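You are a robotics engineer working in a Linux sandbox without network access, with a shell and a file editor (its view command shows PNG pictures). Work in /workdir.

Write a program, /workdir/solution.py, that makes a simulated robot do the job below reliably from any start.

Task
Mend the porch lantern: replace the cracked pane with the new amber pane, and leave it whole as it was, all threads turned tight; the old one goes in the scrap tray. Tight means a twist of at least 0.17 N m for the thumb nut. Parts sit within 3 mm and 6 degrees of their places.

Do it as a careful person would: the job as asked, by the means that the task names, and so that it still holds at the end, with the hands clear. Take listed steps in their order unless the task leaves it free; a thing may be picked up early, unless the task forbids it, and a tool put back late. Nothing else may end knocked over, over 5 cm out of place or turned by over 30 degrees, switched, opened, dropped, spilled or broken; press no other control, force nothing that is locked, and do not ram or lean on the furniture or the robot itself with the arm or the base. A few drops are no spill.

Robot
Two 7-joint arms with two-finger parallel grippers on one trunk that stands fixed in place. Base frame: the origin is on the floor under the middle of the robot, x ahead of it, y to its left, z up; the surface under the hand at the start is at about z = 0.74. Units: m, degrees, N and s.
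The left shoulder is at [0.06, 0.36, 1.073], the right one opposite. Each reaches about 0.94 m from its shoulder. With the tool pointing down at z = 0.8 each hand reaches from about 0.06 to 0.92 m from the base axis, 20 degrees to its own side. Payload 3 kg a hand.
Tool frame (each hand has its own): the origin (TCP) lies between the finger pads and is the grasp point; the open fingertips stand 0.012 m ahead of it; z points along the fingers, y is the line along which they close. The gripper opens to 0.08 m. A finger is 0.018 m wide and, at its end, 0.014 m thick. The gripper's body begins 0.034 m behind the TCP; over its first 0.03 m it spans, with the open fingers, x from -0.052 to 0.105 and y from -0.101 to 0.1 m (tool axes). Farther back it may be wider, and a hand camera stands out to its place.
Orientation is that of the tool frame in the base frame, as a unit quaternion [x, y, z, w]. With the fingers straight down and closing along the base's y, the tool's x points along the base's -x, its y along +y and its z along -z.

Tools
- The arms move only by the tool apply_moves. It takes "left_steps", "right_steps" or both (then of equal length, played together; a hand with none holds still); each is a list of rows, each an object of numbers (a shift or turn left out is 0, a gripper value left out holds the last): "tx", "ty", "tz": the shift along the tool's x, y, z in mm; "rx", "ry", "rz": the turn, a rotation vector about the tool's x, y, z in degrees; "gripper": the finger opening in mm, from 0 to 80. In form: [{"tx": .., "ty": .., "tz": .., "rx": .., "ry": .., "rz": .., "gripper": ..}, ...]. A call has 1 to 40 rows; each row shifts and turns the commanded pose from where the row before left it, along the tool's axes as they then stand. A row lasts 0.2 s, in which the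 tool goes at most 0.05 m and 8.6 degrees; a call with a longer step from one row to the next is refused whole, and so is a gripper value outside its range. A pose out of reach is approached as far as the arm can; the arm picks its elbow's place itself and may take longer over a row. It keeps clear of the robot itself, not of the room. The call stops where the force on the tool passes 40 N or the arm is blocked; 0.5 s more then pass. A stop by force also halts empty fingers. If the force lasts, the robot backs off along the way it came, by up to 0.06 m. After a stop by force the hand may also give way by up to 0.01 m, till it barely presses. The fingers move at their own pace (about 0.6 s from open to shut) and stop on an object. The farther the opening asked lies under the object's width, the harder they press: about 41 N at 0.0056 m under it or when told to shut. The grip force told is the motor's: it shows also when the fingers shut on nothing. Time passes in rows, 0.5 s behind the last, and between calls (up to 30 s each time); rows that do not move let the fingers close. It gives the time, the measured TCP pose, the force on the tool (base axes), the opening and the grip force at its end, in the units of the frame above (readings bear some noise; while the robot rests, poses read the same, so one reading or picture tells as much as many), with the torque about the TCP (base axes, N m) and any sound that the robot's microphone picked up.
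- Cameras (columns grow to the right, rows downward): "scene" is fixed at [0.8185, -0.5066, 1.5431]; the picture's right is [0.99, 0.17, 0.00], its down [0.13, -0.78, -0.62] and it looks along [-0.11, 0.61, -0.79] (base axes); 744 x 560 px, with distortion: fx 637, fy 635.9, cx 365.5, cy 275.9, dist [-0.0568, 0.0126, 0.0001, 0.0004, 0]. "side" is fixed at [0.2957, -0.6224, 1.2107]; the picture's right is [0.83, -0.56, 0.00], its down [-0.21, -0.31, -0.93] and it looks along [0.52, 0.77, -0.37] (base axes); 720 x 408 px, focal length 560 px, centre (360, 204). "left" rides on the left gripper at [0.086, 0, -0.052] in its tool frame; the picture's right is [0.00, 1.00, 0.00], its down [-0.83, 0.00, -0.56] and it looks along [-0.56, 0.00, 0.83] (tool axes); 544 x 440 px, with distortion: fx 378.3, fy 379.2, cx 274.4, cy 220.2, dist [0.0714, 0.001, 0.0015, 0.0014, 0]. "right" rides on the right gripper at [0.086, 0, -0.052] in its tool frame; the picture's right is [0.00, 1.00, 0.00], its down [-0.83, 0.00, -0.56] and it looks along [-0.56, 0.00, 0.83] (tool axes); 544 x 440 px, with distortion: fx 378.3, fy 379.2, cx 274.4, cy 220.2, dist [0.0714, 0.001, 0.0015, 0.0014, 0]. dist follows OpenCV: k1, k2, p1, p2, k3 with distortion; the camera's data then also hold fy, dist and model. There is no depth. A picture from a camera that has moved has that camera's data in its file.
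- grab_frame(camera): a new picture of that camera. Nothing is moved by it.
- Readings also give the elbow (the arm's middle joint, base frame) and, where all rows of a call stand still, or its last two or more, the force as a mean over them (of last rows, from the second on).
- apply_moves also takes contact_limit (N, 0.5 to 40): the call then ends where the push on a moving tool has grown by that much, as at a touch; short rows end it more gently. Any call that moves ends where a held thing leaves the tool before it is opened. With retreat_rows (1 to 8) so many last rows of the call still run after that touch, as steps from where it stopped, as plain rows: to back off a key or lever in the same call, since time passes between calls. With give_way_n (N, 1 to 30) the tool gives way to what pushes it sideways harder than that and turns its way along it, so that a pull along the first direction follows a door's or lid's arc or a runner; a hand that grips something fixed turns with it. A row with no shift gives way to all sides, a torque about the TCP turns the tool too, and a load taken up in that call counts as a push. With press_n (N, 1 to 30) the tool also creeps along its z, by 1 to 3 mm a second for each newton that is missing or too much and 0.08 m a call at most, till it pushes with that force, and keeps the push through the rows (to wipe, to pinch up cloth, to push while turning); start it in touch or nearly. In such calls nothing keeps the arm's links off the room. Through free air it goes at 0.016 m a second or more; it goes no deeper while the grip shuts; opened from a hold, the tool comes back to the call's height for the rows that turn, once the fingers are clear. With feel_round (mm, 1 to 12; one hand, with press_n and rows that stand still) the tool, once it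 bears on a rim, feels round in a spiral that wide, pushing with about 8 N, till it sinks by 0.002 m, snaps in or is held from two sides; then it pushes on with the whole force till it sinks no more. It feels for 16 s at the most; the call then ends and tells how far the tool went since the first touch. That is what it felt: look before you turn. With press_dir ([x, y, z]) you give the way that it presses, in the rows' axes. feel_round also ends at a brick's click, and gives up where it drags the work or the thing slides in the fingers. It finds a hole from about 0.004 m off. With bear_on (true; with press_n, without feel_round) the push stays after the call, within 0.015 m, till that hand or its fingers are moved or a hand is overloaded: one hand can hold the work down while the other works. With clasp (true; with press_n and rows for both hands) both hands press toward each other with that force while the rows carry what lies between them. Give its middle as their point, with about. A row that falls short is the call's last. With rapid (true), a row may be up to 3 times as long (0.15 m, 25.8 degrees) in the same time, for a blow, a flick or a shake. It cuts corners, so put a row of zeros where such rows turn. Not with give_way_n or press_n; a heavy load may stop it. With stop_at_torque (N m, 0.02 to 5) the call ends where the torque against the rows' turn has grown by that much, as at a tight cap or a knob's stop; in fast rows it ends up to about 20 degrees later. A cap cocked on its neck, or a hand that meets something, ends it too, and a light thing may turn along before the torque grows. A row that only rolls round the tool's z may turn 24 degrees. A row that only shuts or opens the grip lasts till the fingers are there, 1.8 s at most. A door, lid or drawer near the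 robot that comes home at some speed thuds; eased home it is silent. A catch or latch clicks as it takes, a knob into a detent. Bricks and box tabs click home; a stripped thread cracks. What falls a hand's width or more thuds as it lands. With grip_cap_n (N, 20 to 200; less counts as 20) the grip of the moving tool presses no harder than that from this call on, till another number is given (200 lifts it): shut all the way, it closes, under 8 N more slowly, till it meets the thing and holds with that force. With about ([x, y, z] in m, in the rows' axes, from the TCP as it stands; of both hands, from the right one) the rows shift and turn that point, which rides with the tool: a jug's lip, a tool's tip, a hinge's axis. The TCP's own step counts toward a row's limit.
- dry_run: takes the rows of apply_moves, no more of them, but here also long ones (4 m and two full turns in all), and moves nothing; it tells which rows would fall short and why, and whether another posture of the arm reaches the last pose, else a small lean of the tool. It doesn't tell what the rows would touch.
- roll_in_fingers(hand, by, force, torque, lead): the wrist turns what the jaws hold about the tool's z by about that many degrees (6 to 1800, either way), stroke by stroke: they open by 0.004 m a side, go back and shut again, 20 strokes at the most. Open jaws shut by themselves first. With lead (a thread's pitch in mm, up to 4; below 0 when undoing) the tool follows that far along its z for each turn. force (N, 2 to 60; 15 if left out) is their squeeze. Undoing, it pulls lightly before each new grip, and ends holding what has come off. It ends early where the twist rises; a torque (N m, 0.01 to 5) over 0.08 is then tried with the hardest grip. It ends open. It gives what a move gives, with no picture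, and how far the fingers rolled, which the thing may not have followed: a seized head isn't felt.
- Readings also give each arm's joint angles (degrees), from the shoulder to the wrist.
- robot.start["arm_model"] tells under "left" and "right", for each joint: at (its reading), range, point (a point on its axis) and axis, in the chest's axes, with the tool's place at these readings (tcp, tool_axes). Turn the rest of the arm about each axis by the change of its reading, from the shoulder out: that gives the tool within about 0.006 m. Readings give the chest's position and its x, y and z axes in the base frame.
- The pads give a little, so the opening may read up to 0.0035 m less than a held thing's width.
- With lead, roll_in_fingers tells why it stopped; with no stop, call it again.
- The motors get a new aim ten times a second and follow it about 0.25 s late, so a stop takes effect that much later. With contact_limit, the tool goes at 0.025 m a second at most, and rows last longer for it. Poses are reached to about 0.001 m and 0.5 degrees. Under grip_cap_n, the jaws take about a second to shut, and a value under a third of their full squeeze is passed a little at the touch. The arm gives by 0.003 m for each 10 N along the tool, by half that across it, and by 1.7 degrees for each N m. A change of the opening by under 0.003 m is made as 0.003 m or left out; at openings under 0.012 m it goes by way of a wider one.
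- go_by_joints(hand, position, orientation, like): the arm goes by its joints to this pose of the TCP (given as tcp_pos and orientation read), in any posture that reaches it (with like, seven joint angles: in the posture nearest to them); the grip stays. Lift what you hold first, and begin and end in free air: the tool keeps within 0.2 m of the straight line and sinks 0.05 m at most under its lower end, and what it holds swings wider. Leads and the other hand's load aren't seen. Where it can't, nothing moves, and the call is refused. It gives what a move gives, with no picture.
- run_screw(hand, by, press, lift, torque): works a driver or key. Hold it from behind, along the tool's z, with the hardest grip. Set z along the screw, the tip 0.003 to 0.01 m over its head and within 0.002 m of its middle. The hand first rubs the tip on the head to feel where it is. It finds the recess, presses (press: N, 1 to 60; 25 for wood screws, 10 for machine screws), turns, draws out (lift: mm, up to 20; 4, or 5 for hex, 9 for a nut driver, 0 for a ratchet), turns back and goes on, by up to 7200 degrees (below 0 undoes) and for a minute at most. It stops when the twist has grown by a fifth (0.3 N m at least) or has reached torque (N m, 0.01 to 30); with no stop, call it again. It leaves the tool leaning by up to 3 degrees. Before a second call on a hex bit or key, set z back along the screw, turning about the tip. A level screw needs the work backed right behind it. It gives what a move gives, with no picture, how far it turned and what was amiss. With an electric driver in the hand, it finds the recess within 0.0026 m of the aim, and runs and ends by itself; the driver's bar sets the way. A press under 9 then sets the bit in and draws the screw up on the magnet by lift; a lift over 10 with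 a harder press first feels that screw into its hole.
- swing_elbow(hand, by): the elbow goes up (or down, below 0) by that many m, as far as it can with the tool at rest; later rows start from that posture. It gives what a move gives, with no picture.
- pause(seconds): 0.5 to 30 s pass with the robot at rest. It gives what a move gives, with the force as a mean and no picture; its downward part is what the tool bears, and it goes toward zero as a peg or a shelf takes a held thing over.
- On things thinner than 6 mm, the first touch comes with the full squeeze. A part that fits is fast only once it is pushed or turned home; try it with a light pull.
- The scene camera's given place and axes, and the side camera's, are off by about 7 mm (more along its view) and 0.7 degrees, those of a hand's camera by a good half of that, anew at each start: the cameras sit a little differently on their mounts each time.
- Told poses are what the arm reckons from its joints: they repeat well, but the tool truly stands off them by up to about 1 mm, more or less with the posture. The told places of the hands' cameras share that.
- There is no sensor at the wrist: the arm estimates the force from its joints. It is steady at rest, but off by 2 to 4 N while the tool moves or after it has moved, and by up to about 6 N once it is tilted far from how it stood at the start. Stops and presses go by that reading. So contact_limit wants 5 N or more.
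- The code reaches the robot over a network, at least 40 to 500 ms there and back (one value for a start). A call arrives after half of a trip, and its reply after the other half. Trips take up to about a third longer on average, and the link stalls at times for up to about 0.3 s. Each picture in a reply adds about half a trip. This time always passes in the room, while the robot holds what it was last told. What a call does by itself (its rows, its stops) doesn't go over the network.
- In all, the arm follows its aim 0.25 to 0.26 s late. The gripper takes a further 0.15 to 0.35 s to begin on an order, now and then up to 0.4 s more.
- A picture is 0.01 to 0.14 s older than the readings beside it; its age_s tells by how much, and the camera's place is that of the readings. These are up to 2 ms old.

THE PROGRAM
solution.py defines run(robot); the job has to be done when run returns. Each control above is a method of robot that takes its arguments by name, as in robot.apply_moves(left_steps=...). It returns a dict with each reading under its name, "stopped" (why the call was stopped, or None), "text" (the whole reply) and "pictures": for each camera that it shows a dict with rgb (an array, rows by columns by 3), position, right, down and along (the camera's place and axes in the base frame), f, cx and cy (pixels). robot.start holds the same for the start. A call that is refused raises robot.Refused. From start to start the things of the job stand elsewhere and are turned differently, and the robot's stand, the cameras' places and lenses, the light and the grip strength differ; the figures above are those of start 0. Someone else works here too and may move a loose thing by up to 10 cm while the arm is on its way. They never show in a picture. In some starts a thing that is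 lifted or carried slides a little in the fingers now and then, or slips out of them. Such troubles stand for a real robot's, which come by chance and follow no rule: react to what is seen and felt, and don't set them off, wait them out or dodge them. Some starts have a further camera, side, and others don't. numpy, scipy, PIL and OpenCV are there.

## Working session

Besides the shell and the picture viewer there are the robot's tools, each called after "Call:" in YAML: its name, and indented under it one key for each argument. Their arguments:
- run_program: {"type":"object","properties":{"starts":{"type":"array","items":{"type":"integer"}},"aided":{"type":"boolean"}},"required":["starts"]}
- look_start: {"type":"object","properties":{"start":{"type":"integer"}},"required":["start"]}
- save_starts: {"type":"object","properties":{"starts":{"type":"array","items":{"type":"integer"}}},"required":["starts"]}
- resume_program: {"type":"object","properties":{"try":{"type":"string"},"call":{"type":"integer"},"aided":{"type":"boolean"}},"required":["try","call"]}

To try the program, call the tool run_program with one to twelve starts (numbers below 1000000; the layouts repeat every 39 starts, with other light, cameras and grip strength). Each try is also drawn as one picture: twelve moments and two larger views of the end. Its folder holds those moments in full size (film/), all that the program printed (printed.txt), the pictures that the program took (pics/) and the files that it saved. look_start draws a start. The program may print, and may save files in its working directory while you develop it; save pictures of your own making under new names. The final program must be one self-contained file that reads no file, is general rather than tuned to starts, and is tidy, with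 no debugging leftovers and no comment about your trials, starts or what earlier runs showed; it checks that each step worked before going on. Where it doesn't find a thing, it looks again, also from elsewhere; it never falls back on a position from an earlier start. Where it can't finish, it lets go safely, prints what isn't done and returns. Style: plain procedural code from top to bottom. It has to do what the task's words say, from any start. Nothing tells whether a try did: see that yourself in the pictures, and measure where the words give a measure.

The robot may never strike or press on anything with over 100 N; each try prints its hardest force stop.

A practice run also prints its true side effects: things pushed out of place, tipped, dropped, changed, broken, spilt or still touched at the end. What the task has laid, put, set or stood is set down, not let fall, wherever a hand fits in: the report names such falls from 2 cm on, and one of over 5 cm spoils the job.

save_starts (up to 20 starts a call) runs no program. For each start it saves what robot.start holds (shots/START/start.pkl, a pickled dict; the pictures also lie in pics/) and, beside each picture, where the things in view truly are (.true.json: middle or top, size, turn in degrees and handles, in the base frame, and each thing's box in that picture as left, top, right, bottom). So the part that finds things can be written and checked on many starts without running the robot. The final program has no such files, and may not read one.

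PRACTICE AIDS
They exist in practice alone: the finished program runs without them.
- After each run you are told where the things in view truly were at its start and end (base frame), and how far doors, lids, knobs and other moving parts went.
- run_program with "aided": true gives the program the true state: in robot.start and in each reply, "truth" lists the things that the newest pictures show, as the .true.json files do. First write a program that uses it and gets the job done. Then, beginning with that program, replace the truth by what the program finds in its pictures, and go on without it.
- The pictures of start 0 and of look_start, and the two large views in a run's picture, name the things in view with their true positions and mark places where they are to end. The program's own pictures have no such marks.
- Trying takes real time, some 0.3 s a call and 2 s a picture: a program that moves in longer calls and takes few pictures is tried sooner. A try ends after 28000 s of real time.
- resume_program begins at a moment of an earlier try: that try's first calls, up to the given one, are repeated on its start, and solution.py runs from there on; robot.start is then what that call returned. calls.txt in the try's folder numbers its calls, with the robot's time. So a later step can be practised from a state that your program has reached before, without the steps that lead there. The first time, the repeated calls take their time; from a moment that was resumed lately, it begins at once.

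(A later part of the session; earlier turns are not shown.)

```bash
cd /workdir && cat src/motion.py src/vision.py
```

```text
"""Mends the porch lantern: thumb nuts and roof off, cracked pane into the tray, new pane in, roof and nuts on.

Lengths are in m, angles in degrees and finger openings in mm. A pose is (x, y, z, yaw) in the base frame.
"""
import cv2
import numpy as np
from scipy.ndimage import map_coordinates
from scipy.optimize import least_squares
from scipy.spatial.transform import Rotation

TABLE = 0.74
SEAT, POST_TOP, ROOF_TOP, STUD_TOP, NUT_TOP = TABLE + np.array([0.018, 0.138, 0.142, 0.151, 0.156])
LOOSE_NUT_TOP = NUT_TOP + 0.0059
PANE_W, PANE_H, PANE_T = 0.083, 0.119, 0.003
SIDE = 0.046  # from the lantern's middle to its panes and studs
KNOB = 0.038  # the grip on the knob, above the roof's underside
NUT_GRIP = TABLE + 0.1615  # the lowest grip on a nut at which the gripper's body clears the knob
THREAD = 2190  # a nut's turn from tight to free
LAST_TURN = 170  # the part of it that is undone under a pull
STROKE = 288
OVER_LANTERN, OVER_WITH_PANE, LOW_WITH_PANE = TABLE + np.array([0.22, 0.29, 0.17])
ELBOW_ROOM = 0.19  # from the lantern's middle to where a hand can work on the table
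AHEAD = (0.72, 0.05)  # the table ahead of the robot, where the search for the lantern begins
SHOULDER = {"left": np.array([0.06, 0.36]), "right": np.array([0.06, -0.36])}
NEAR, FAR = 0.315, 0.78  # a hand's reach from its shoulder with the fingers down
REST = {"left": np.array([0.44, 0.62, 1.12]), "right": np.array([0.48, -0.6, 1.12])}
UP = np.array([0.0, 0.0, 1.0])
UPRIGHT = np.zeros(3)

state = {}


# Geometry

def wrap(angle, near=0.0, period=360.0):
    return (angle - near + period / 2) % period - period / 2 + near


def heading(yaw):
    return np.array([np.cos(np.radians(yaw)), np.sin(np.radians(yaw)), 0.0])


def turn(yaw):
    return np.column_stack([heading(yaw), heading(yaw + 90), UP])


def rotation(vector):
    return Rotation.from_rotvec(vector, degrees=True).as_matrix()


def at(xy, *rest):
    return np.array([xy[0], xy[1], *rest], float)


def apart(a, b):
    return np.hypot(a[0] - b[0], a[1] - b[1])


def bearing(a, b):
    return np.degrees(np.arctan2(b[1] - a[1], b[0] - a[0]))


def pointing_down(yaw, lean=UPRIGHT):
    """The tool's axes with the fingers down and the camera looking towards the yaw."""
    return turn(yaw) @ np.diag([-1.0, 1.0, -1.0]) @ rotation(lean)


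def nearest_hand(place):
    """The hand nearest to the place, unless its arm cannot fold that far."""
    return min(SHOULDER, key=lambda hand: (apart(SHOULDER[hand], place) < NEAR, apart(SHOULDER[hand], place)))


def reaches(hand, x, y):
    distance = apart(SHOULDER[hand], (x, y))
    return (distance > NEAR) & (distance < FAR)


def mid_yaw(hand, place):
    """The middle of the wrist's range at that place."""
    return bearing(SHOULDER[hand], place) + (-45 if hand == "left" else 45)


def handy_yaw(hand, place, yaw, period=360.0, span=150.0):
    middle = mid_yaw(hand, place)
    return np.clip(wrap(yaw, middle, period), middle - span, middle + span)


# Moving the hands. The moves return True if they were stopped.

def reading(hand, name):
    return state["now"][hand + "_" + name]


def tool(hand):
    """The tool's position, its yaw as far as the wrist is wound, and its lean."""
    position = np.array(reading(hand, "tcp_pos"), float)
    axes = Rotation.from_quat(reading(hand, "orientation")).as_matrix()
    wrist = reading(hand, "joint angles")[6] * (1 if hand == "left" else -1)
    yaw = np.degrees(np.arctan2(-axes[0, 1] - axes[1, 0], axes[1, 1] - axes[0, 0]))
    yaw = wrap(yaw, wrist + bearing(SHOULDER[hand], position))
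    return position, yaw, Rotation.from_matrix(pointing_down(yaw).T @ axes).as_rotvec(degrees=True)


def play(hand, rows, **options):
    rows = [{key: float(value) for key, value in row.items()} for row in rows]
    for first in range(0, len(rows), 40):
        state["now"] = state["robot"].apply_moves(**{hand + "_steps": rows[first:first + 40]}, **options)
        if state["now"]["stopped"]:
            return True
    return False


def move(hand, position, yaw=None, lean=UPRIGHT, step=0.04, opening=None, **options):
    start, first_yaw, first_lean = tool(hand)
    way, swing, tip = position - start, 0.0 if yaw is None else yaw - first_yaw, lean - first_lean
    count = int(max(np.linalg.norm(way) / step, np.hypot(swing, np.linalg.norm(tip)) / 7.5)) + 1
    rows, axes = [], pointing_down(first_yaw, first_lean)
    for part in np.arange(1, count + 1) / count:
        goal = pointing_down(first_yaw + part * swing, first_lean + part * tip)
        values = [*axes.T @ way * 1000 / count, *Rotation.from_matrix(axes.T @ goal).as_rotvec(degrees=True)]
        rows.append(dict(zip(("tx", "ty", "tz", "rx", "ry", "rz"), values)))
        axes = goal
    if opening is not None:
        rows[0]["gripper"] = opening
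    return play(hand, rows, **options)


def settle(hand, position, yaw, lean=UPRIGHT, within=0.0007, **options):
    """Goes to the pose and corrects what is left. True if the tool is there."""
    if move(hand, position, yaw, lean, **options):
        return False
    for _ in range(8):
        here, yaw_now, lean_now = tool(hand)
        if np.linalg.norm(here - position) < within and np.linalg.norm([yaw_now - yaw, *lean_now - lean]) < 0.45:
            return True
        if move(hand, here + 0.6 * (position - here), yaw_now + 0.6 * (yaw - yaw_now), lean_now + 0.6 * (lean - lean_now)):
            return False
    return np.linalg.norm(tool(hand)[0] - position) < 0.003


def shift(hand, by, step=0.02, **options):
    count = int(np.linalg.norm(by) / step) + 1
    values = pointing_down(*tool(hand)[1:]).T @ by * 1000 / count
    return play(hand, [dict(zip(("tx", "ty", "tz"), values))] * count, **options)


def spin(hand, degrees, rate=24.0, **options):
    """Rolls the tool about its own axis, anticlockwise from above."""
    count = int(abs(degrees) / rate - 1e-6) + 1
    return play(hand, [{"rz": -degrees / count}] * count, **options)


def feel_round(hand, width):
    play(hand, [{}] * 3, press_n=8, feel_round=width)


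def grip(hand, opening):
    play(hand, [{"gripper": opening}])
    state["shut"][hand] = opening == 0
    return reading(hand, "gripper_width")


def holding(hand):
    return state["shut"][hand] and reading(hand, "gripper_width") > 0.001


def let_go(hand, opening, rise=0.04):
    grip(hand, opening)
    shift(hand, rise * UP)


def safe_height(hand):
    return OVER_WITH_PANE if holding(hand) and reading(hand, "gripper_width") < 0.006 else OVER_LANTERN


def straighten(hand):
    """Brings the elbow back over the arm once it has wandered, so that the wrist has its full range."""
    joints = reading(hand, "joint angles")
    if abs(joints[2]) < 40 and abs(joints[1] * np.sin(np.radians(joints[2]))) < 12:
        return
    here, yaw, _ = tool(hand)
    move(hand, at(here, max(here[2], OVER_WITH_PANE)), yaw)
    sense, ahead = 1 if hand == "left" else -1, bearing(SHOULDER[hand], here)
    like = [-sense * ahead, joints[1] * np.cos(np.radians(joints[2])), 0, joints[3], 0, joints[5], sense * (yaw - ahead)]
    try:
        state["now"] = state["robot"].go_by_joints(hand=hand, position=reading(hand, "tcp_pos"),
                                                   orientation=reading(hand, "orientation"), like=[float(a) for a in like])
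    except state["robot"].Refused:
        state["now"] = state["robot"].swing_elbow(hand=hand, by=0.1)


def travel(hand, position, yaw, opening=None):
    """Up, across and down, once the other hand is out of the way."""
    if state["working"] not in (None, hand):
        rest(state["working"])
    state["working"] = hand
    if opening is not None:
        state["shut"][hand] = False
    if not holding(hand):
        straighten(hand)
    here, yaw_now, _ = tool(hand)
    safe, step = safe_height(hand), 0.03 if holding(hand) else 0.045
    if here[2] < safe - 0.005 and move(hand, at(here, safe), yaw_now, step=step):
        return True
    if move(hand, at(position, max(position[2], safe)), yaw, step=step, opening=opening):
        return True
    return position[2] < safe - 0.005 and move(hand, position, yaw, contact_limit=12)


def rest(hand):
    travel(hand, REST[hand], 0.0)
    state["working"] = None


# Cameras

def mounted(view, mount):
    """The view with its camera shifted and turned by the error of its mount."""
    position, axes = view["told"]
    return dict(view, position=position + axes @ mount[:3], axes=axes @ rotation(mount[3:]))


def developed(shot, mount):
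    """A hand camera's picture above the fingers, white-balanced and smoothed; the mount may be None if unknown."""
    rgb = shot["rgb"][:330].astype(np.float32)
    grey = np.ptp(rgb, axis=2) < 0.22 * rgb.max(axis=2)
    cast = rgb[grey].mean(axis=0) if grey.mean() > 0.05 else np.ones(3, np.float32)
    axes = Rotation.from_matrix(np.column_stack([shot["right"], shot["down"], shot["along"]])).as_matrix()
    lens = np.array([[shot["f"], 0, shot["cx"]], [0, shot.get("fy", shot["f"]), shot["cy"]], [0, 0, 1]])
    view = {"rgb": cv2.GaussianBlur(rgb * (cast.mean() / cast), (0, 0), 0.7), "lens": lens,
            "dist": np.array(shot.get("dist", np.zeros(5)), float), "told": (np.array(shot["position"]), axes),
            "slack": 0.006 if mount is None else 0.0}
    return mounted(view, np.zeros(6) if mount is None else mount)


def project(view, points):
    local = (points - view["position"]) @ view["axes"]
    x, y = np.moveaxis(local[..., :2] / np.maximum(local[..., 2:], 0.001), -1, 0)
    k1, k2, p1, p2, k3 = view["dist"]
    r2 = np.minimum(x * x + y * y, 2.0)
    swell = 1 + r2 * (k1 + r2 * (k2 + r2 * k3))
    bent = [x * swell + 2 * p1 * x * y + p2 * (r2 + 2 * x * x), y * swell + p1 * (r2 + 2 * y * y) + 2 * p2 * x * y]
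    return np.stack(bent, axis=-1) * np.diag(view["lens"])[:2] + view["lens"][:2, 2]


def ray(view, pixel):
    flat = cv2.undistortPoints(np.array([[pixel]], float), view["lens"], view["dist"]).ravel()
    return view["axes"] @ np.append(flat, 1.0)


def on_level(view, pixel, z):
    way = ray(view, pixel)
    return view["position"] + way * (z - view["position"][2]) / way[2]


def sample(view, pixels):
    """Colours at a 2-d array of pixels, NaN outside the picture."""
    return cv2.remap(view["rgb"], pixels.astype(np.float32), None, cv2.INTER_LINEAR, borderValue=(np.nan,) * 3)


def patch(view, middle, first, second, half, cell):
    """The picture as it falls on a rectangle in the room, and that rectangle's points."""
    a, b = (np.arange(-round(size / cell), round(size / cell) + 1) * cell for size in half)
    points = middle + a[:, None, None] * np.asarray(first) + b[None, :, None] * np.asarray(second)
    return sample(view, project(view, points)), points


def tint(rgb):
    """Warmth (0 for grey, 1 for no blue) and hue (0 for red, 1 for yellow)."""
    red, green, blue = np.moveaxis(np.nan_to_num(rgb), -1, 0)
    return (red - blue) / np.maximum(np.maximum(red, green), 30), (green - blue) / np.maximum(red - blue, 1)


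# Outlines: rows of a point, the edge's direction, and 1, -1 or 0 for more, less or any glow on its left

GLOW = np.array([1.0, 0.2, -0.6], np.float32)


def polygon(corners, z, shade, spacing=0.004):
    rows = []
    for start, end in zip(np.array(corners), np.roll(corners, -1, axis=0)):
        length = np.linalg.norm(end - start)
        count = max(round(length / spacing), 1)
        rows += [[*start + (end - start) * (k + 0.5) / count, z, *(end - start) / length, 0, shade] for k in range(count)]
    return np.array(rows)


def box(length, width, z, shade, middle=(0, 0), spacing=0.004):
    corners = np.array([[-1, -1], [1, -1], [1, 1], [-1, 1]]) * (length / 2, width / 2) + middle
    return polygon(corners, z, shade, spacing)


def circle(radius, z, shade, count=24):
    return np.array([[*radius * heading(a)[:2], z, *heading(a + 90), shade] for a in np.arange(count) * 360 / count])


def placed(outline, pose):
    axes = turn(pose[3])
    return np.column_stack([outline[:, :3] @ axes.T + pose[:3], outline[:, 3:6] @ axes.T, outline[:, 6]])


def edges(view, outline, reach):
    """For each outline point: the strongest edge nearby, its normal, whether there is one, and whether it is in view."""
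    pixels = project(view, outline[:, :3])
    along = project(view, outline[:, :3] + 0.0005 * outline[:, 3:6]) - pixels
    along /= np.linalg.norm(along, axis=1, keepdims=True) + 1e-9
    across = along[:, ::-1] * (1, -1)
    steps = np.arange(-2 * reach - 2, 2 * reach + 3) / 2
    line = pixels[:, None] + steps[:, None] * across[:, None]
    profile = np.mean([sample(view, line + k * along[:, None]) for k in (-1.5, 0, 1.5)], axis=0)
    shown = np.isfinite(profile).all(axis=(1, 2))
    slope, steps, shade = np.nan_to_num(profile[:, 4:] - profile[:, :-4]), steps[2:-2], outline[:, 6:]
    strength = np.where(shade == 0, np.sqrt((slope ** 2).mean(axis=2)), shade * (slope @ GLOW))
    before, peak, after = strength[:, :-2], strength[:, 1:-1], strength[:, 2:]
    merit = np.where((peak >= before) & (peak > after) & (peak > 2.5), np.sqrt(np.abs(peak)), 0)
    best = np.arange(len(outline)), np.argmax(merit * np.exp(-(steps[1:-1] / reach) ** 2), axis=1)
    bend = np.minimum(before[best] - 2 * peak[best] + after[best], -1e-6)
    offset = steps[1:-1][best[1]] + np.clip((before[best] - after[best]) / bend / 4, -0.5, 0.5)
    return pixels + offset[:, None] * across, across, shown & (merit[best] > 0), shown


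def misses(view, outline, marks):
    pixels, across, found, _ = marks
    return ((project(view, outline[:, :3]) - pixels) * across).sum(axis=1) * found


def fit(view, outline, pose, slack):
    """The pose (x, y, z, yaw) laid on the picture's edges, and the share of the outline that they bear out."""
    level, scale = pose[2], np.array([0.001, 0.001, 0.001, 1.0])
    for reach in (6, 3, 2):
        marks = edges(view, placed(outline, pose), reach)

        def cost(change):
            trial = pose + change * scale
            miss = misses(view, placed(outline, trial), marks)
            return np.concatenate([miss / np.sqrt(1 + (3 * miss / reach) ** 2), [(trial[2] - level) / slack], 0.03 * change])

        pose = pose + least_squares(cost, np.zeros(4), max_nfev=15).x * scale
    close = marks[2] & (np.abs(misses(view, placed(outline, pose), marks)) < 1.0)
    return pose, close.sum() / max(marks[3].sum(), 0.6 * len(outline))


def candidates(view, outline, guess, reach, swing, count, cell=0.002):
    """The poses within reach and swing of the guess at which the outline best matches the picture's edges."""
    size, rim = int(reach / cell) + 1, int(np.linalg.norm(outline[:, :2], axis=1).max() / cell) + 2
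    slopes, fields = {}, {}
    for z in set(outline[:, 2]):
        flat = patch(view, guess[:3] + z * UP, (1, 0, 0), (0, 1, 0), [(size + rim) * cell] * 2, cell / 2)[0]
        flat = cv2.GaussianBlur(flat, (5, 5), 1.0)
        slopes[z] = [np.nan_to_num(slope[::2, ::2]) for slope in np.gradient(flat, axis=(0, 1))]
    yaws = guess[3] + np.arange(-swing, swing + 1, 2.0)
    scores = np.zeros((len(yaws), 2 * size + 1, 2 * size + 1), np.float32)
    for score, yaw in zip(scores, yaws):
        for z, (x, y, _, dx, dy, _, shade) in zip(outline[::2, 2], placed(outline[::2], np.array([0, 0, 0, yaw]))):
            key = z, round(np.degrees(np.arctan2(dy, dx)) / 15) % 24, shade
            if key not in fields:
                cos, sin, _ = heading(key[1] * 15).astype(np.float32)
                across, along = cos * slopes[z][1] - sin * slopes[z][0], cos * slopes[z][0] + sin * slopes[z][1]
                along = np.abs(along).mean(axis=2)
                across = np.maximum(shade * (across @ GLOW), 0) if shade else np.abs(across).mean(axis=2)
                fields[key] = np.maximum(across - along, 0) / (across + along + 1.5)
            row, column = rim + round(x / cell), rim + round(y / cell)
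            score += fields[key][row:row + 2 * size + 1, column:column + 2 * size + 1]
    poses = []
    for _ in range(count):
        layer, row, column = np.unravel_index(np.argmax(scores), scores.shape)
        poses.append(np.array([guess[0] + (row - size) * cell, guess[1] + (column - size) * cell, guess[2], yaws[layer]]))
        scores[max(layer - 4, 0):layer + 5, max(row - 2, 0):row + 3, max(column - 2, 0):column + 3] = 0
    return poses


def match(view, outline, guess, reach, swing, slack=0.0002):
    """The best fit near the guess; slack is how unsure its height is."""
    levels = np.arange(-int(slack / 0.003), int(slack / 0.003) + 1) * 0.006
    fits = [fit(view, outline, pose, slack) for level in levels
            for pose in candidates(view, outline, guess + (0, 0, level, 0), reach, swing, 4)]
    return max(fits, key=lambda found: found[1])


def solve_mount(views, outline, poses):
    """The error of the camera's mount that brings several views of the standing lantern into accord."""
    scale = np.array([0.003, 0.003, 0.006, 0.35, 0.35, 0.35, 0.001, 0.001, 1.0])
    values = np.append(np.zeros(6), np.mean(poses, axis=0)[[0, 1, 3]])
    for spread in (20.0, 1.0, 0.6):
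        marks = [edges(view, placed(outline, pose), 2) for view, pose in zip(views, poses)]

        def cost(change):
            trial = values + change * scale
            shape = placed(outline, np.insert(trial[6:], 2, POST_TOP))
            miss = np.concatenate([misses(mounted(view, trial[:6]), shape, mark) for view, mark in zip(views, marks)])
            return np.concatenate([miss / np.sqrt(1 + (miss / spread) ** 2), 1.5 * (trial / scale)[:6]])

        values = values + least_squares(cost, np.zeros(9)).x * scale
        views, poses = [mounted(view, values[:6]) for view in views], [np.insert(values[6:], 2, POST_TOP)] * len(views)
    return values[:6], poses[0]
```

```bash
cd /workdir && cat src/things.py; sed -n 1,330p src/job.py
```

```text
# The things of the job, as the cameras see them

SEARCH = 0.16  # how far round a guess a thing is looked for
CRACKED = 0.02  # the share of dark lines from which a pane counts as cracked
STUDS = np.array([[-SIDE, SIDE], [SIDE, -SIDE]])
ROOF = np.vstack([box(0.1286, 0.1286, 0.003, 0), circle(0.036, 0.004, 0, 32), circle(0.017, 0.047, 0)])
ROOF_WITH_NUTS = np.vstack([ROOF] + [placed(circle(0.01185, 0.018, 1), at(stud, 0, 0)) for stud in STUDS])
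ROOF_WITH_HOLES = np.vstack([ROOF] + [placed(circle(0.0045, 0.004, 0, 12), at(stud, 0, 0)) for stud in STUDS])
NUT, UPTURNED_NUT = (np.vstack([circle(0.01185, z, 1, 36), circle(0.0034, 0, -1, 12)]) for z in (0, -0.005))
PANE_TOP = np.vstack([box(PANE_W, PANE_T, 0, 1)] + [box(PANE_W, PANE_T, 0, 1, spacing=1)[1::2]] * 3)
WALL = np.vstack([box(PANE_W, PANE_T, -0.001, 1, (0, SIDE), 0.006), box(0.018, 0.018, 0, 0, (SIDE, SIDE), 0.002)])
FRAME = np.vstack([placed(WALL, at((0, 0), 0, yaw)) for yaw in (0, 90, 180, 270)])
TRAY_RIM = np.vstack([box(0.154, 0.123, 0.025, -1), box(0.16, 0.13, 0.025, 1)])
TRAY = np.vstack([TRAY_RIM, box(0.15, 0.119, 0.004, 1)])
STAND = box(0.11, 0.06, 0.03, 0, spacing=0.003)
FLAT_PANE = box(PANE_H, PANE_W, PANE_T / 2, 1)
WALL_HULL = np.vstack([box(0.016, 0.1, z, 0, (SIDE, 0)) for z in (0, SEAT - POST_TOP)])
CORNERS = np.array([[-1, -1, 0], [1, -1, 0], [1, 1, 0], [-1, 1, 0]]) * (PANE_W / 2, PANE_H / 2, 0)
PANE_RIM = np.linspace(CORNERS, np.roll(CORNERS, -1, axis=0), 6, endpoint=False).reshape(-1, 3)


def ring(view, middle, radius):
    """The colours in view on a level circle."""
    points = middle + radius * np.array([[heading(angle) for angle in range(0, 360, 15)]])
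    colours = sample(view, project(view, points))[0]
    return colours[np.isfinite(colours[:, 0])]


def warm_share(colours):
    return np.mean(tint(colours)[0] > 0.28) if colours.size else 0.5


def see_roof(view, guess, slack=0.0002):
    """The roof's pose, turned so that its holes lie at STUDS and as near to the guess as that allows."""
    pose, share = match(view, ROOF, guess, SEARCH, 45, max(slack, view["slack"]))
    if share < 0.6 or warm_share(ring(view, pose[:3] + 0.004 * UP, 0.044)) > 0.4:
        return None
    marks = np.ones(2)
    for quarter in (0, 1):
        for hole in STUDS:
            middle = pose[:3] + turn(pose[3] + 90 * quarter) @ at(hole, 0.004)
            spot, around = ring(view, middle, 0.0028), ring(view, middle, 0.015)
            if len(spot) and len(around):
                marks[quarter] = max(marks[quarter], np.abs(spot - np.median(around, axis=0)).mean())
    return at(pose, pose[2], wrap(pose[3] + 90 * (marks[1] > 2.5 * marks[0] + 2), guess[3], 180))


def see_held_roof(view, guess):
    """The pose of the roof in the fingers, which may have slid down from the guess."""
    fits = [fit(view, ROOF_WITH_HOLES, guess - (0, 0, slide, 0), 0.002) for slide in np.arange(5) * 0.002]
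    pose, share = fit(view, ROOF_WITH_HOLES, max(fits, key=lambda found: found[1])[0], 0.002)
    return pose if share > 0.42 else None


def see_frame(view, guess):
    """The pose of the open lantern's top."""
    pose, share = match(view, FRAME, guess, SEARCH, 44)
    return pose if share > 0.45 else None


def see_tray(view, guess):
    pose, share = match(view, TRAY, guess, SEARCH, 90)
    return pose if share > 0.4 and warm_share(ring(view, pose[:3] + 0.025 * UP, 0.059)) < 0.45 else None


def see_pane_top(view, guesses):
    top, share = max((fit(view, PANE_TOP, guess, 0.0002) for guess in guesses), key=lambda found: found[1])
    strip = patch(view, top[:3], heading(top[3]), UP, (0.035, 0), 0.002)[0]
    return top if share > 0.45 and warm_share(strip[np.isfinite(strip[..., 0])]) > 0.7 else None


def see_new_pane(view, guess):
    """The pose of the top edge of the pane in its stand, and then the pane's lean."""
    found = []
    for stand in candidates(view, STAND, at(guess, TABLE, guess[3]), SEARCH, 90, 16):
        stand, share = fit(view, STAND, stand, 0.0002)
        across = heading(stand[3] + 90)
        guesses = [at(stand[:3] + off * across, TABLE + 0.127, stand[3]) for off in (-0.006, 0, 0.006)]
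        top = see_pane_top(view, guesses) if share > 0.6 else None
        if top is not None:
            along, aside, _ = (top - stand)[:3] @ turn(stand[3])
            lean = np.degrees(aside / PANE_H)
            face = patch(view, top[:3] - 0.02 * UP, heading(top[3]), UP, (0.035, 0), 0.002)[0]
            warmth, hue = np.median(tint(face), axis=(1, 2))
            if abs(along) < 0.005 and abs(lean) < 4.5 and warmth > 0.435 and hue > 0.43:
                found.append((share + warmth, np.append(top, lean)))
    return max(found, key=lambda pair: pair[0], default=(0, None))[1]


def see_nut(view, guess, slack=0.0002):
    """The pose of an upright nut's top."""
    pose, share = match(view, NUT, guess, 0.008, 0, slack)
    upright = share > max(0.6, match(view, UPTURNED_NUT, guess, 0.008, 0, slack)[1])
    return pose if upright and warm_share(ring(view, pose[:3], 0.008)) > 0.75 else None


def blobs(view, mask, z):
    """Middle, width, length and lengthwise direction of each compact patch of the mask, were it at that height."""
    mask = cv2.morphologyEx(mask.astype(np.uint8), cv2.MORPH_OPEN, np.ones((3, 3)))
    found = []
    for rim in cv2.findContours(mask, cv2.RETR_EXTERNAL, cv2.CHAIN_APPROX_NONE)[0]:
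        hull = cv2.moments(cv2.convexHull(rim))
        whole = rim.min() > 0 and (rim.max(axis=0) < np.flip(mask.shape) - 1).all()
        if whole and hull["m00"] > 15 and cv2.contourArea(rim) > 0.75 * hull["m00"]:
            centre = np.array([hull["m10"], hull["m01"]]) / hull["m00"]
            slant = np.degrees(np.arctan2(2 * hull["mu11"], hull["mu20"] - hull["mu02"])) / 2
            middle, further = on_level(view, centre, z), on_level(view, centre + heading(slant)[:2], z)
            pixel = (middle - view["position"]) @ view["axes"][:, 2] / view["lens"][0, 0]
            found.append((middle, *(np.sort(cv2.minAreaRect(rim)[1]) + 1) * pixel, heading(bearing(middle, further))))
    return found


def see_stud(view, guess):
    """The top of a bare stud that stands out of the roof."""
    for middle, width, length, _ in blobs(view, tint(view["rgb"])[0] > 0.28, (ROOF_TOP + STUD_TOP) / 2):
        if apart(middle, guess) < 0.005 and 0.004 < width < 0.009 and length < 0.015:
            return at(middle, STUD_TOP)
    return None


def see_nuts_on(view, level):
    """The middles of the nuts that lie on that level, flat or on their rims, singly or touching each other."""
    warmth, hue = tint(view["rgb"])
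    nuts = []
    for middle, width, length, along in blobs(view, (warmth > 0.33) & (hue > 0.59), level + 0.009):
        parts = [middle] if length < 0.036 else [middle + end * (length / 2 - 0.012) * along for end in (-1, 1)]
        sized = (0.0125 if length < 0.036 else 0.02) < width < 0.032 and 0.021 < length < 0.058
        if sized and all(warm_share(ring(view, part, 0.021)) < 0.55 for part in parts):
            nuts += parts
    return nuts


def see_cracks(view, middle, across, along, warmth=0.5):
    """The share of dark lines in the pane that lies in those directions, or None if there is no pane."""
    face = patch(view, middle, across, along, (0.022, 0.025), 0.0005)[0]
    glow = face @ GLOW
    if not np.isfinite(glow).all() or np.mean(tint(face)[0] > warmth) < 0.6:
        return None
    return np.mean(glow < 0.85 * cv2.GaussianBlur(glow, (0, 0), 10))


def fit_pane(view, rim, stray):
    """The middle and rotation vector of a pane with those pixels on its rim, and the share of them that bear it out.

    The stray tells how far each pixel of the picture is from where a pane can be.
    """
    sight = cv2.undistortPoints(rim[:, None], view["lens"], view["dist"])

    def cost(pose):
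        points = pose[:3] + PANE_RIM @ rotation(pose[3:]).T
        local = (points[:4] - view["position"]) @ view["axes"]
        corners = local[:, :2] / local[:, 2:]
        sides = np.roll(corners, -1, axis=0) - corners
        inside = ((sight - corners) * sides[:, ::-1] * (1, -1)).sum(axis=2) / np.linalg.norm(sides, axis=1)
        outside = map_coordinates(stray, project(view, points).T[::-1], order=1)
        height = points[:, 2].min() - TABLE - PANE_T / 2
        return np.concatenate([(inside * np.sign(inside.sum())).min(axis=1) * view["lens"][0, 0], 2 * outside, [1000 * height] * 6])

    middle = on_level(view, rim.mean(axis=0), TABLE + 0.03)
    best = min((least_squares(cost, np.append(middle, start), x_scale=[0.001] * 3 + [1] * 3, loss="soft_l1", max_nfev=30)
                for start in Rotation.random(30, random_state=0).as_rotvec(degrees=True)), key=lambda result: result.cost)
    return best.x, np.mean(np.abs(best.fun) < 2.5)


def see_loose_panes(view, walls):
    """The middles and rotation vectors of what may be panes, in any posture, other than the lantern's walls."""
    hidden = np.zeros(view["rgb"].shape[:2], np.uint8)
    for wall in walls:
        cv2.fillConvexPoly(hidden, cv2.convexHull(project(view, placed(WALL_HULL, wall)[:, :3]).astype(np.int32)), 1)
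    hidden[[0, -1]] = hidden[:, [0, -1]] = 1
    warmth, hue = tint(view["rgb"])
    amber = (warmth > 0.36) & (hue > 0.4) & (warmth * view["rgb"][..., 0] > 0.5 * np.median(view["rgb"]))
    amber = cv2.morphologyEx(amber.astype(np.uint8), cv2.MORPH_CLOSE, np.ones((5, 5)))
    amber = cv2.morphologyEx(amber, cv2.MORPH_OPEN, np.ones((5, 5)))
    stray, unsure = cv2.distanceTransform(1 - (amber | hidden), cv2.DIST_L2, 5), cv2.dilate(hidden, np.ones((5, 5)))
    count, labels = cv2.connectedComponents(amber & ~hidden)
    panes = []
    for blob in (labels == label for label in range(1, count)):
        if 1500 < blob.sum() < 50000 and np.median(warmth[blob]) > 0.455 and np.median(hue[blob]) > 0.48:
            rim = cv2.findContours(blob.astype(np.uint8), cv2.RETR_EXTERNAL, cv2.CHAIN_APPROX_NONE)[0][0][:, 0]
            rim = rim[unsure[rim[:, 1], rim[:, 0]] == 0]
            if len(rim) > 130:
                panes.append(fit_pane(view, rim[::len(rim) // 65].astype(float), stray))
    return [pane for pane, share in panes if share > 0.85]


def see_flat_pane(view, guess):
    """The pose of a pane that lies flat on the table, with the yaw along its length."""
    pose, share = match(view, FLAT_PANE, at(guess, TABLE, 0), 0.08, 90)
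    return pose if share > 0.7 and warm_share(ring(view, pose[:3], 0.035)) > 0.7 else None


def see_table_edge(view, guess):
    """Where the table ends on the right."""
    strip, points = patch(view, guess, heading(90), heading(0), (0.08, 0.1), 0.001)
    change = np.abs(np.gradient(np.median(strip, axis=1), axis=0)).sum(axis=1)
    return points[np.argmax(np.nan_to_num(change)), 0, 1]


def see_pane_tip(view, position, axes):
    """The line of sight, in the tool's frame, to the lower corner of the pane in the fingers."""
    near_edge = position + np.array([[PANE_W / 2, 0, 0.04], [PANE_W / 2, 0, 0.18]]) @ axes.T
    (column, row), (top_column, top_row) = project(view, near_edge)
    rows = np.arange(row, max(top_row, 1), -0.25)
    columns = np.interp(rows, (top_row, row), (top_column, column))[:, None] + np.arange(-16, 16.1, 0.25)
    strip = sample(view, np.dstack([columns, np.broadcast_to(rows[:, None], columns.shape)]))
    chroma = strip[..., 0] - strip[..., 2]
    peak = np.median(chroma[:40].max(axis=1))
    labels = cv2.connectedComponents((chroma > peak / 2).astype(np.uint8))[1]
    pane = labels == labels[0, np.argmax(chroma[0])]
    last = np.flatnonzero(pane.any(axis=1))[-1]
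    end = slice(last - 24, last - 7)
    if peak < 30 or not 24 < last < len(rows) - 1 or not 4 < pane[end].sum(axis=1).mean() / 4 < 11:
        return None
    tip = columns[end][pane[end]].mean(), rows[last] - 1.5  # blur shortens the thin edge
    return (view["position"] - position) @ axes, ray(view, tip) @ axes


def see_clearance(view, middle):
    """Points of the table round the middle, and how far each lies from anything but bare table."""
    flat, points = patch(view, at(middle, TABLE), (1, 0, 0), (0, 1, 0), (0.3, 0.3), 0.002)
    light = cv2.GaussianBlur(np.log(flat.mean(axis=2) + 15), (5, 5), 1.0)
    bare = (np.hypot(*np.gradient(light)) < 0.04) & (np.abs(tint(flat)[0]) < 0.2)
    return points, cv2.distanceTransform(np.pad(bare, 1).astype(np.uint8), cv2.DIST_L2, 5)[1:-1, 1:-1] * 0.002


# Looking and grasping

def picture(hand):
    return developed(state["robot"].grab_frame(camera=hand)["pictures"][hand], state["mounts"].get(hand))


def look(hand, point, yaw, height, angle=28.0):
    """A picture of the point from that height above it, the line of sight at that angle to the vertical."""
    if apart(SHOULDER[hand], point) < NEAR and not holding(hand):
        hand = nearest_hand(point)
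    height = max(height, safe_height(hand) + 0.052 - point[2])
    yaw = handy_yaw(hand, point, yaw)
    back = height * np.tan(np.radians(angle)) - 0.086
    travel(hand, point[:3] + (height - 0.052) * UP - back * heading(yaw), yaw)
    return picture(hand)


def seek(hand, see, guess, name, height=0.17):
    """Finds a thing where it is thought to be, else from higher up, from another side and round about."""
    aside = -60 if hand == "left" else 60
    for attempt, (yaw, *by) in enumerate([(0, 0, 0), (0, 0, 0), (aside, 0, 0), (0, -0.18, 0), (0, 0, 0.2), (0, 0, -0.2),
                                          (0, 0.12, 0), (-aside, 0, 0)]):
        middle = at(guess[:2] + by, *guess[2:])
        first = found = see(look(hand, middle, yaw, 0.36 if attempt else height), middle)
        if found is not None and (attempt or apart(found, middle) > 0.03):
            found = see(look(hand, found, 0, height), found)
        if found is not None and apart(found, first) < 0.025:
            return found
    raise RuntimeError(name + " is not to be seen")


def free_place(hand, wish, radius, shun=None, by=ELBOW_ROOM + 0.01):
    """The nearest place to the wish with bare table round it, within reach and that far from what is to be shunned."""
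    for yaw in (0, -60, 60):
        points, clearance = see_clearance(look(hand, at(wish, TABLE), yaw, 0.4, 24), wish)
        x, y = points[..., 0], points[..., 1]
        good = (clearance > radius) & reaches(hand, x, y) & reaches(hand, x - 0.01, y)
        if shun is not None:
            good &= apart((x, y), shun) > by
        if good.any():
            return points[good][np.argmin(apart((x[good], y[good]), wish))][:2]
    raise RuntimeError("there is no free place on the table")


def grasp(hand, see, pose, hold, opening, widths, above):
    """Takes a last look from just above and grips as hold(pose) says. Gives the thing's pose, or None on a miss."""
    position, yaw, lean = hold(pose)
    along = pointing_down(yaw, lean)[:, 2]
    if travel(hand, position - above * along, yaw, opening):
        return None
    before, pose = pose, see(picture(hand), pose)
    if pose is None or apart(pose, before) > 0.012:
        return None
    position, yaw, lean = hold(pose)
    if settle(hand, position - min(above, 0.04) * along, yaw, lean) and not move(hand, position, yaw, lean, contact_limit=10):
        if widths[0] < grip(hand, 0) < widths[1]:
            return pose
    let_go(hand, opening)
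    return None


def set_down(hand, position, yaw, opening):
    """Lowers what is held till it rests on the table, and lets go."""
    if not travel(hand, position + 0.03 * UP, yaw) and holding(hand):
        move(hand, position - 0.006 * UP, yaw, step=0.003, contact_limit=8)
    elif holding(hand):
        shift(hand, (position[2] - 0.006 - tool(hand)[0][2]) * UP, step=0.003, contact_limit=8)
    arrived = holding(hand)
    let_go(hand, opening)
    return arrived


# The lantern as a whole

def find_lantern(hand):
    """The roof looks the same after half a turn, but a lantern that has turned with a nut has left that stud in place."""
    studs = [stud_place(index, 0) for index in (0, 1)]
    pose = seek(hand, see_roof if state["roofed"] else see_frame, state["lantern"], "the lantern")
    state["lantern"] = at(pose, POST_TOP, pose[3])
    if any(apart(stud_place(1 - index, 0), studs[index]) < 0.02 for index in (0, 1)):
        state["lantern"][3] += 180
    return state["lantern"]


def over_roof(point):
    return np.abs((point - state["lantern"][:3]) @ turn(state["lantern"][3]))[:2].max() < 0.066


def stud_place(index, z):
    return at(state["lantern"][:3] + turn(state["lantern"][3]) @ at(STUDS[index], 0), z)


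def pane_place(lantern, z):
    """The pose of the pane to be changed, at that height, with the yaw pointing into the lantern."""
    yaw = lantern[3] + state["side"]
    return at(lantern[:3] - SIDE * heading(yaw), z, yaw)


def calibrate(hand):
    """Finds the error of the hand camera's mount by circling over the lantern."""
    sense = 1 if hand == "right" else -1
    for _ in range(3):
        lantern, views, poses = find_lantern(hand), [], []
        for yaw, rise, aside in ((-45, 0, 0), (0, 0, 0), (90, 0, 0), (180, 0, 0), (90, 0.1, -0.07), (0, 0.1, -0.07)):
            travel(hand, at(lantern, TABLE + 0.245 + rise) + aside * heading(sense * yaw + 45), sense * yaw)
            view = picture(hand)
            pose, share = match(view, ROOF_WITH_NUTS, lantern, 0.02, 4, max(view["slack"], 0.002))
            if share > 0.55:
                views.append(view)
                poses.append(pose)
        if len(views) > 4:
            mount, pose = solve_mount(views, ROOF_WITH_NUTS, poses)
            if max(apart(fit(mounted(view, mount), ROOF_WITH_NUTS, pose, 0.0002)[0], pose) for view in views) < 0.0012:
                state["mounts"][hand], state["lantern"] = mount, pose
                return
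    raise RuntimeError("the " + hand + " camera's pictures do not agree")


def grasp_knob(hand, roof, yaw):
    return grasp(hand, lambda *where: see_roof(*where, 0.002), roof,
                 lambda pose: (pose[:3] + KNOB * UP, yaw, UPRIGHT), 64, (0.03, 0.036), 0.05)


def grasp_wall(quarter, opening):
    """Pinches the top of a pane of the open lantern with the right hand: the one to be changed, or so many degrees on."""
    def hold(lantern):
        pane = pane_place(lantern + (0, 0, 0, quarter), SEAT + PANE_H - 0.018)
        return pane[:3], handy_yaw("right", pane, pane[3] + 90, 180), UPRIGHT

    return grasp("right", see_frame, state["lantern"], hold, opening, (0.001, 0.005), 0.1) is not None


def move_lantern(goal):
    """Turns the lantern by its knob and then carries it just over the table, or slides it if no nut holds the roof.

    The jaws close along the way, so that it cannot swing over in them if its foot drags.
    """
    hand = min(SHOULDER, key=lambda name: max(apart(SHOULDER[name], goal), apart(SHOULDER[name], state["lantern"])))
    lift = 0.007 if any(state["screwed"]) else 0.0
    for _ in range(7):
        lantern = find_lantern(hand)
        swing = wrap(goal[3] - lantern[3])
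        if apart(lantern, goal) < 0.003 and abs(swing) < 2.5:
            return
        place, yaw = lantern, mid_yaw(hand, lantern) - swing / 2
        if abs(swing) < 25:
            place, yaw = goal, wrap(bearing(lantern, goal) + 90, yaw, 180)
        if grasp_knob(hand, lantern, yaw) is not None:
            height = tool(hand)[0][2] + lift
            if not shift(hand, lift * UP, step=0.004):
                settle(hand, at(place, height), yaw + swing, within=0.001, step=0.012)
            shift(hand, -lift * UP, step=0.003)
            here, yaw_now, _ = tool(hand)
            state["lantern"] = at(here, POST_TOP, lantern[3] + yaw_now - yaw)
            let_go(hand, 64)
    raise RuntimeError("the lantern could not be moved")


def draw_lantern_from(thing, quarters):
    """Draws the open lantern by one of those walls away from the dropped thing that leans on it."""
    lantern = find_lantern("right")
    quarter = min(quarters, key=lambda yaw: abs(wrap(lantern[3] + state["side"] + yaw - bearing(lantern, thing))))
    inward = heading(lantern[3] + state["side"] + quarter)
    way = 0.1 * (inward if (thing[:3] - lantern[:3]) @ inward < -0.03 else -inward)
    if apart(thing, lantern) > 0.18 or apart(lantern[:3] + way, state["work"]) > 0.155:
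        raise RuntimeError("a dropped part stands where it cannot be laid flat")
    if grasp_wall(quarter, 24):
        shift("right", way, step=0.006)
        state["lantern"] = lantern + at(way, 0, 0)
        let_go("right", 24)


def keep_lantern_near(hand):
    lantern, work = find_lantern(hand), state["work"]
    if apart(lantern, work) > 0.05 or abs(wrap(lantern[3] - work[3])) > 40:
        move_lantern(work)


def inspect_pane(hand):
    """A picture from outside of the pane to be changed, and its share of dark lines, or None if it is gone."""
    pane = pane_place(find_lantern(hand), SEAT + PANE_H / 2)
    view = look(hand, pane[:3] + 0.015 * UP, pane[3], 0.22, 38)
    return view, see_cracks(view, pane[:3] - PANE_T / 2 * heading(pane[3]), heading(pane[3] + 90), UP)


def looks_cracked(hand):
    cracks = inspect_pane(hand)[1]
    return cracks is not None and cracks > CRACKED


def bring_lantern_near():
    rest("right")
    rest("left")
    hand = nearest_hand(find_lantern("left"))
    calibrate(hand)
    home = state["home"] = state["lantern"]
    wish = home[0] - 0.235, np.clip(home[1] - 0.02, -0.05, 0.1)
    state["work"] = at(free_place(hand, wish, 0.095), POST_TOP, home[3])
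    move_lantern(state["work"])
    calibrate("right")
    calibrate("left")


def find_cracked_pane():
    """Finds the cracked side and turns it to the middle of the table, where a pane that slips is safest."""
    facing = wrap(state["lantern"][3], 0, 90) - state["lantern"][3]
    for side in facing + np.array([0, -90, 90, 180] * 2):
        state["side"] = side
        if looks_cracked("right" if 45 < wrap(state["lantern"][3] + side) < 135 else "left"):
            state["work"][3] = 180 - side
            move_lantern(state["work"])
            return
    raise RuntimeError("no pane looks cracked")


def put_lantern_back():
    home = state["home"]
    hand = nearest_hand(home)
    points, clearance = see_clearance(look(hand, at(home, TABLE), 0, 0.4, 24), home)
    if clearance[len(points) // 2, len(points) // 2] < 0.065:
        home = at(free_place(hand, home, 0.07), *home[2:])
    move_lantern(home)


# The thumb nuts

def stroke_ends(place):
    middle = mid_yaw("left", place)
    return middle - STROKE / 2, middle + STROKE / 2


def grasp_nut_on_stud(index, top, yaw):
    """Grips the nut on that stud, whose top is at that height. Gives where the grip is."""
    height = max(NUT_GRIP, top + 0.002)
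    for _ in range(3):
        nut = grasp("left", see_nut, at(stud_place(index, top), top, 0),
                    lambda pose: (at(pose, height), yaw, UPRIGHT), 34, (0.02, 0.025), 0.05)
        if nut is not None:
            return at(nut, height)
        find_lantern("left")
    raise RuntimeError("a nut could not be gripped on its stud")


def lantern_turn():
    """Lets go of the nut and sees by how much the lantern has turned along with it."""
    before = state["lantern"][3]
    let_go("left", 31)
    return wrap(find_lantern("left")[3] - before)


def regrip_nut(place, yaw):
    grip("left", 31)
    spin("left", yaw - tool("left")[1])
    move("left", place, yaw)
    if grip("left", 0) < 0.008:
        raise RuntimeError("the fingers have lost the nut on its stud")


def run_nut(place, degrees):
    """Turns the gripped nut on its thread in quick strokes, anticlockwise if degrees is above 0."""
    sense, left = np.sign(degrees), abs(degrees)
    start = stroke_ends(place)[0 if sense > 0 else 1]
    for _ in range(int(left / STROKE) + 6):
        if abs(tool("left")[1] - start) > 10:
            regrip_nut(place, start)
        if sense < 0:
            shift("left", -0.002 * UP)
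        first = tool("left")[1]
        spin("left", sense * min(left, STROKE), stop_at_torque=0.3)
        done = abs(tool("left")[1] - first)
        left -= done
        place = at(place, np.clip(place[2] + sense * done * 2e-6, NUT_GRIP, NUT_GRIP + 0.002))
        if left < 10:
            return place
    raise RuntimeError("a nut binds on its thread")


def raise_nut(stud):
    """Lifts the gripped nut till the stud shows bare. If it does not, lowers the nut again and gives False."""
    here = tool("left")[0]
    shift("left", 0.024 * UP, step=0.004)
    if not holding("left") or see_stud(picture("left"), stud) is not None:
        return True
    move("left", here, step=0.003)
    return not holding("left")


def lift_nut_off(place):
    """Turns the gripped nut off the last of its thread under a light pull."""
    for _ in range(4):
        regrip_nut(place, stroke_ends(place)[0])
        shift("left", 0.0016 * UP)
        play("left", [{"rz": -8, "tz": -0.04}] * (STROKE // 8))
        if raise_nut(place):
            return
    raise RuntimeError("a nut will not come off its stud")


def unscrew(index):
    """Leaves the nut from that stud in the fingers, unless it slips out."""
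    start = stroke_ends(stud_place(index, 0))[0]
    for rate in (4, 8, 24):
        grasp_nut_on_stud(index, NUT_TOP, start)
        shift("left", -0.003 * UP)
        spin("left", 60, rate)
        loosened = 60 - lantern_turn()
        if loosened > 30:
            break
    else:
        raise RuntimeError("a nut will not come loose")
    place = run_nut(grasp_nut_on_stud(index, NUT_TOP, start), THREAD - loosened - LAST_TURN)
    lift_nut_off(place)
    state["screwed"][index] = False


def parking_place(lantern):
    x, y = state["work"][:2]
    return free_place("left", (x - 0.01, min(y + 0.24, 0.31)), 0.055, lantern)


def park_nut(hand, place, yaw=0.0):
    """False if the nut slips out on the way."""
    arrived = holding(hand) and set_down(hand, at(place, TABLE + 0.015), yaw, 40)
    state["nut"] = tool(hand)[0][:2]
    return arrived


def nuts_on_roof():
```

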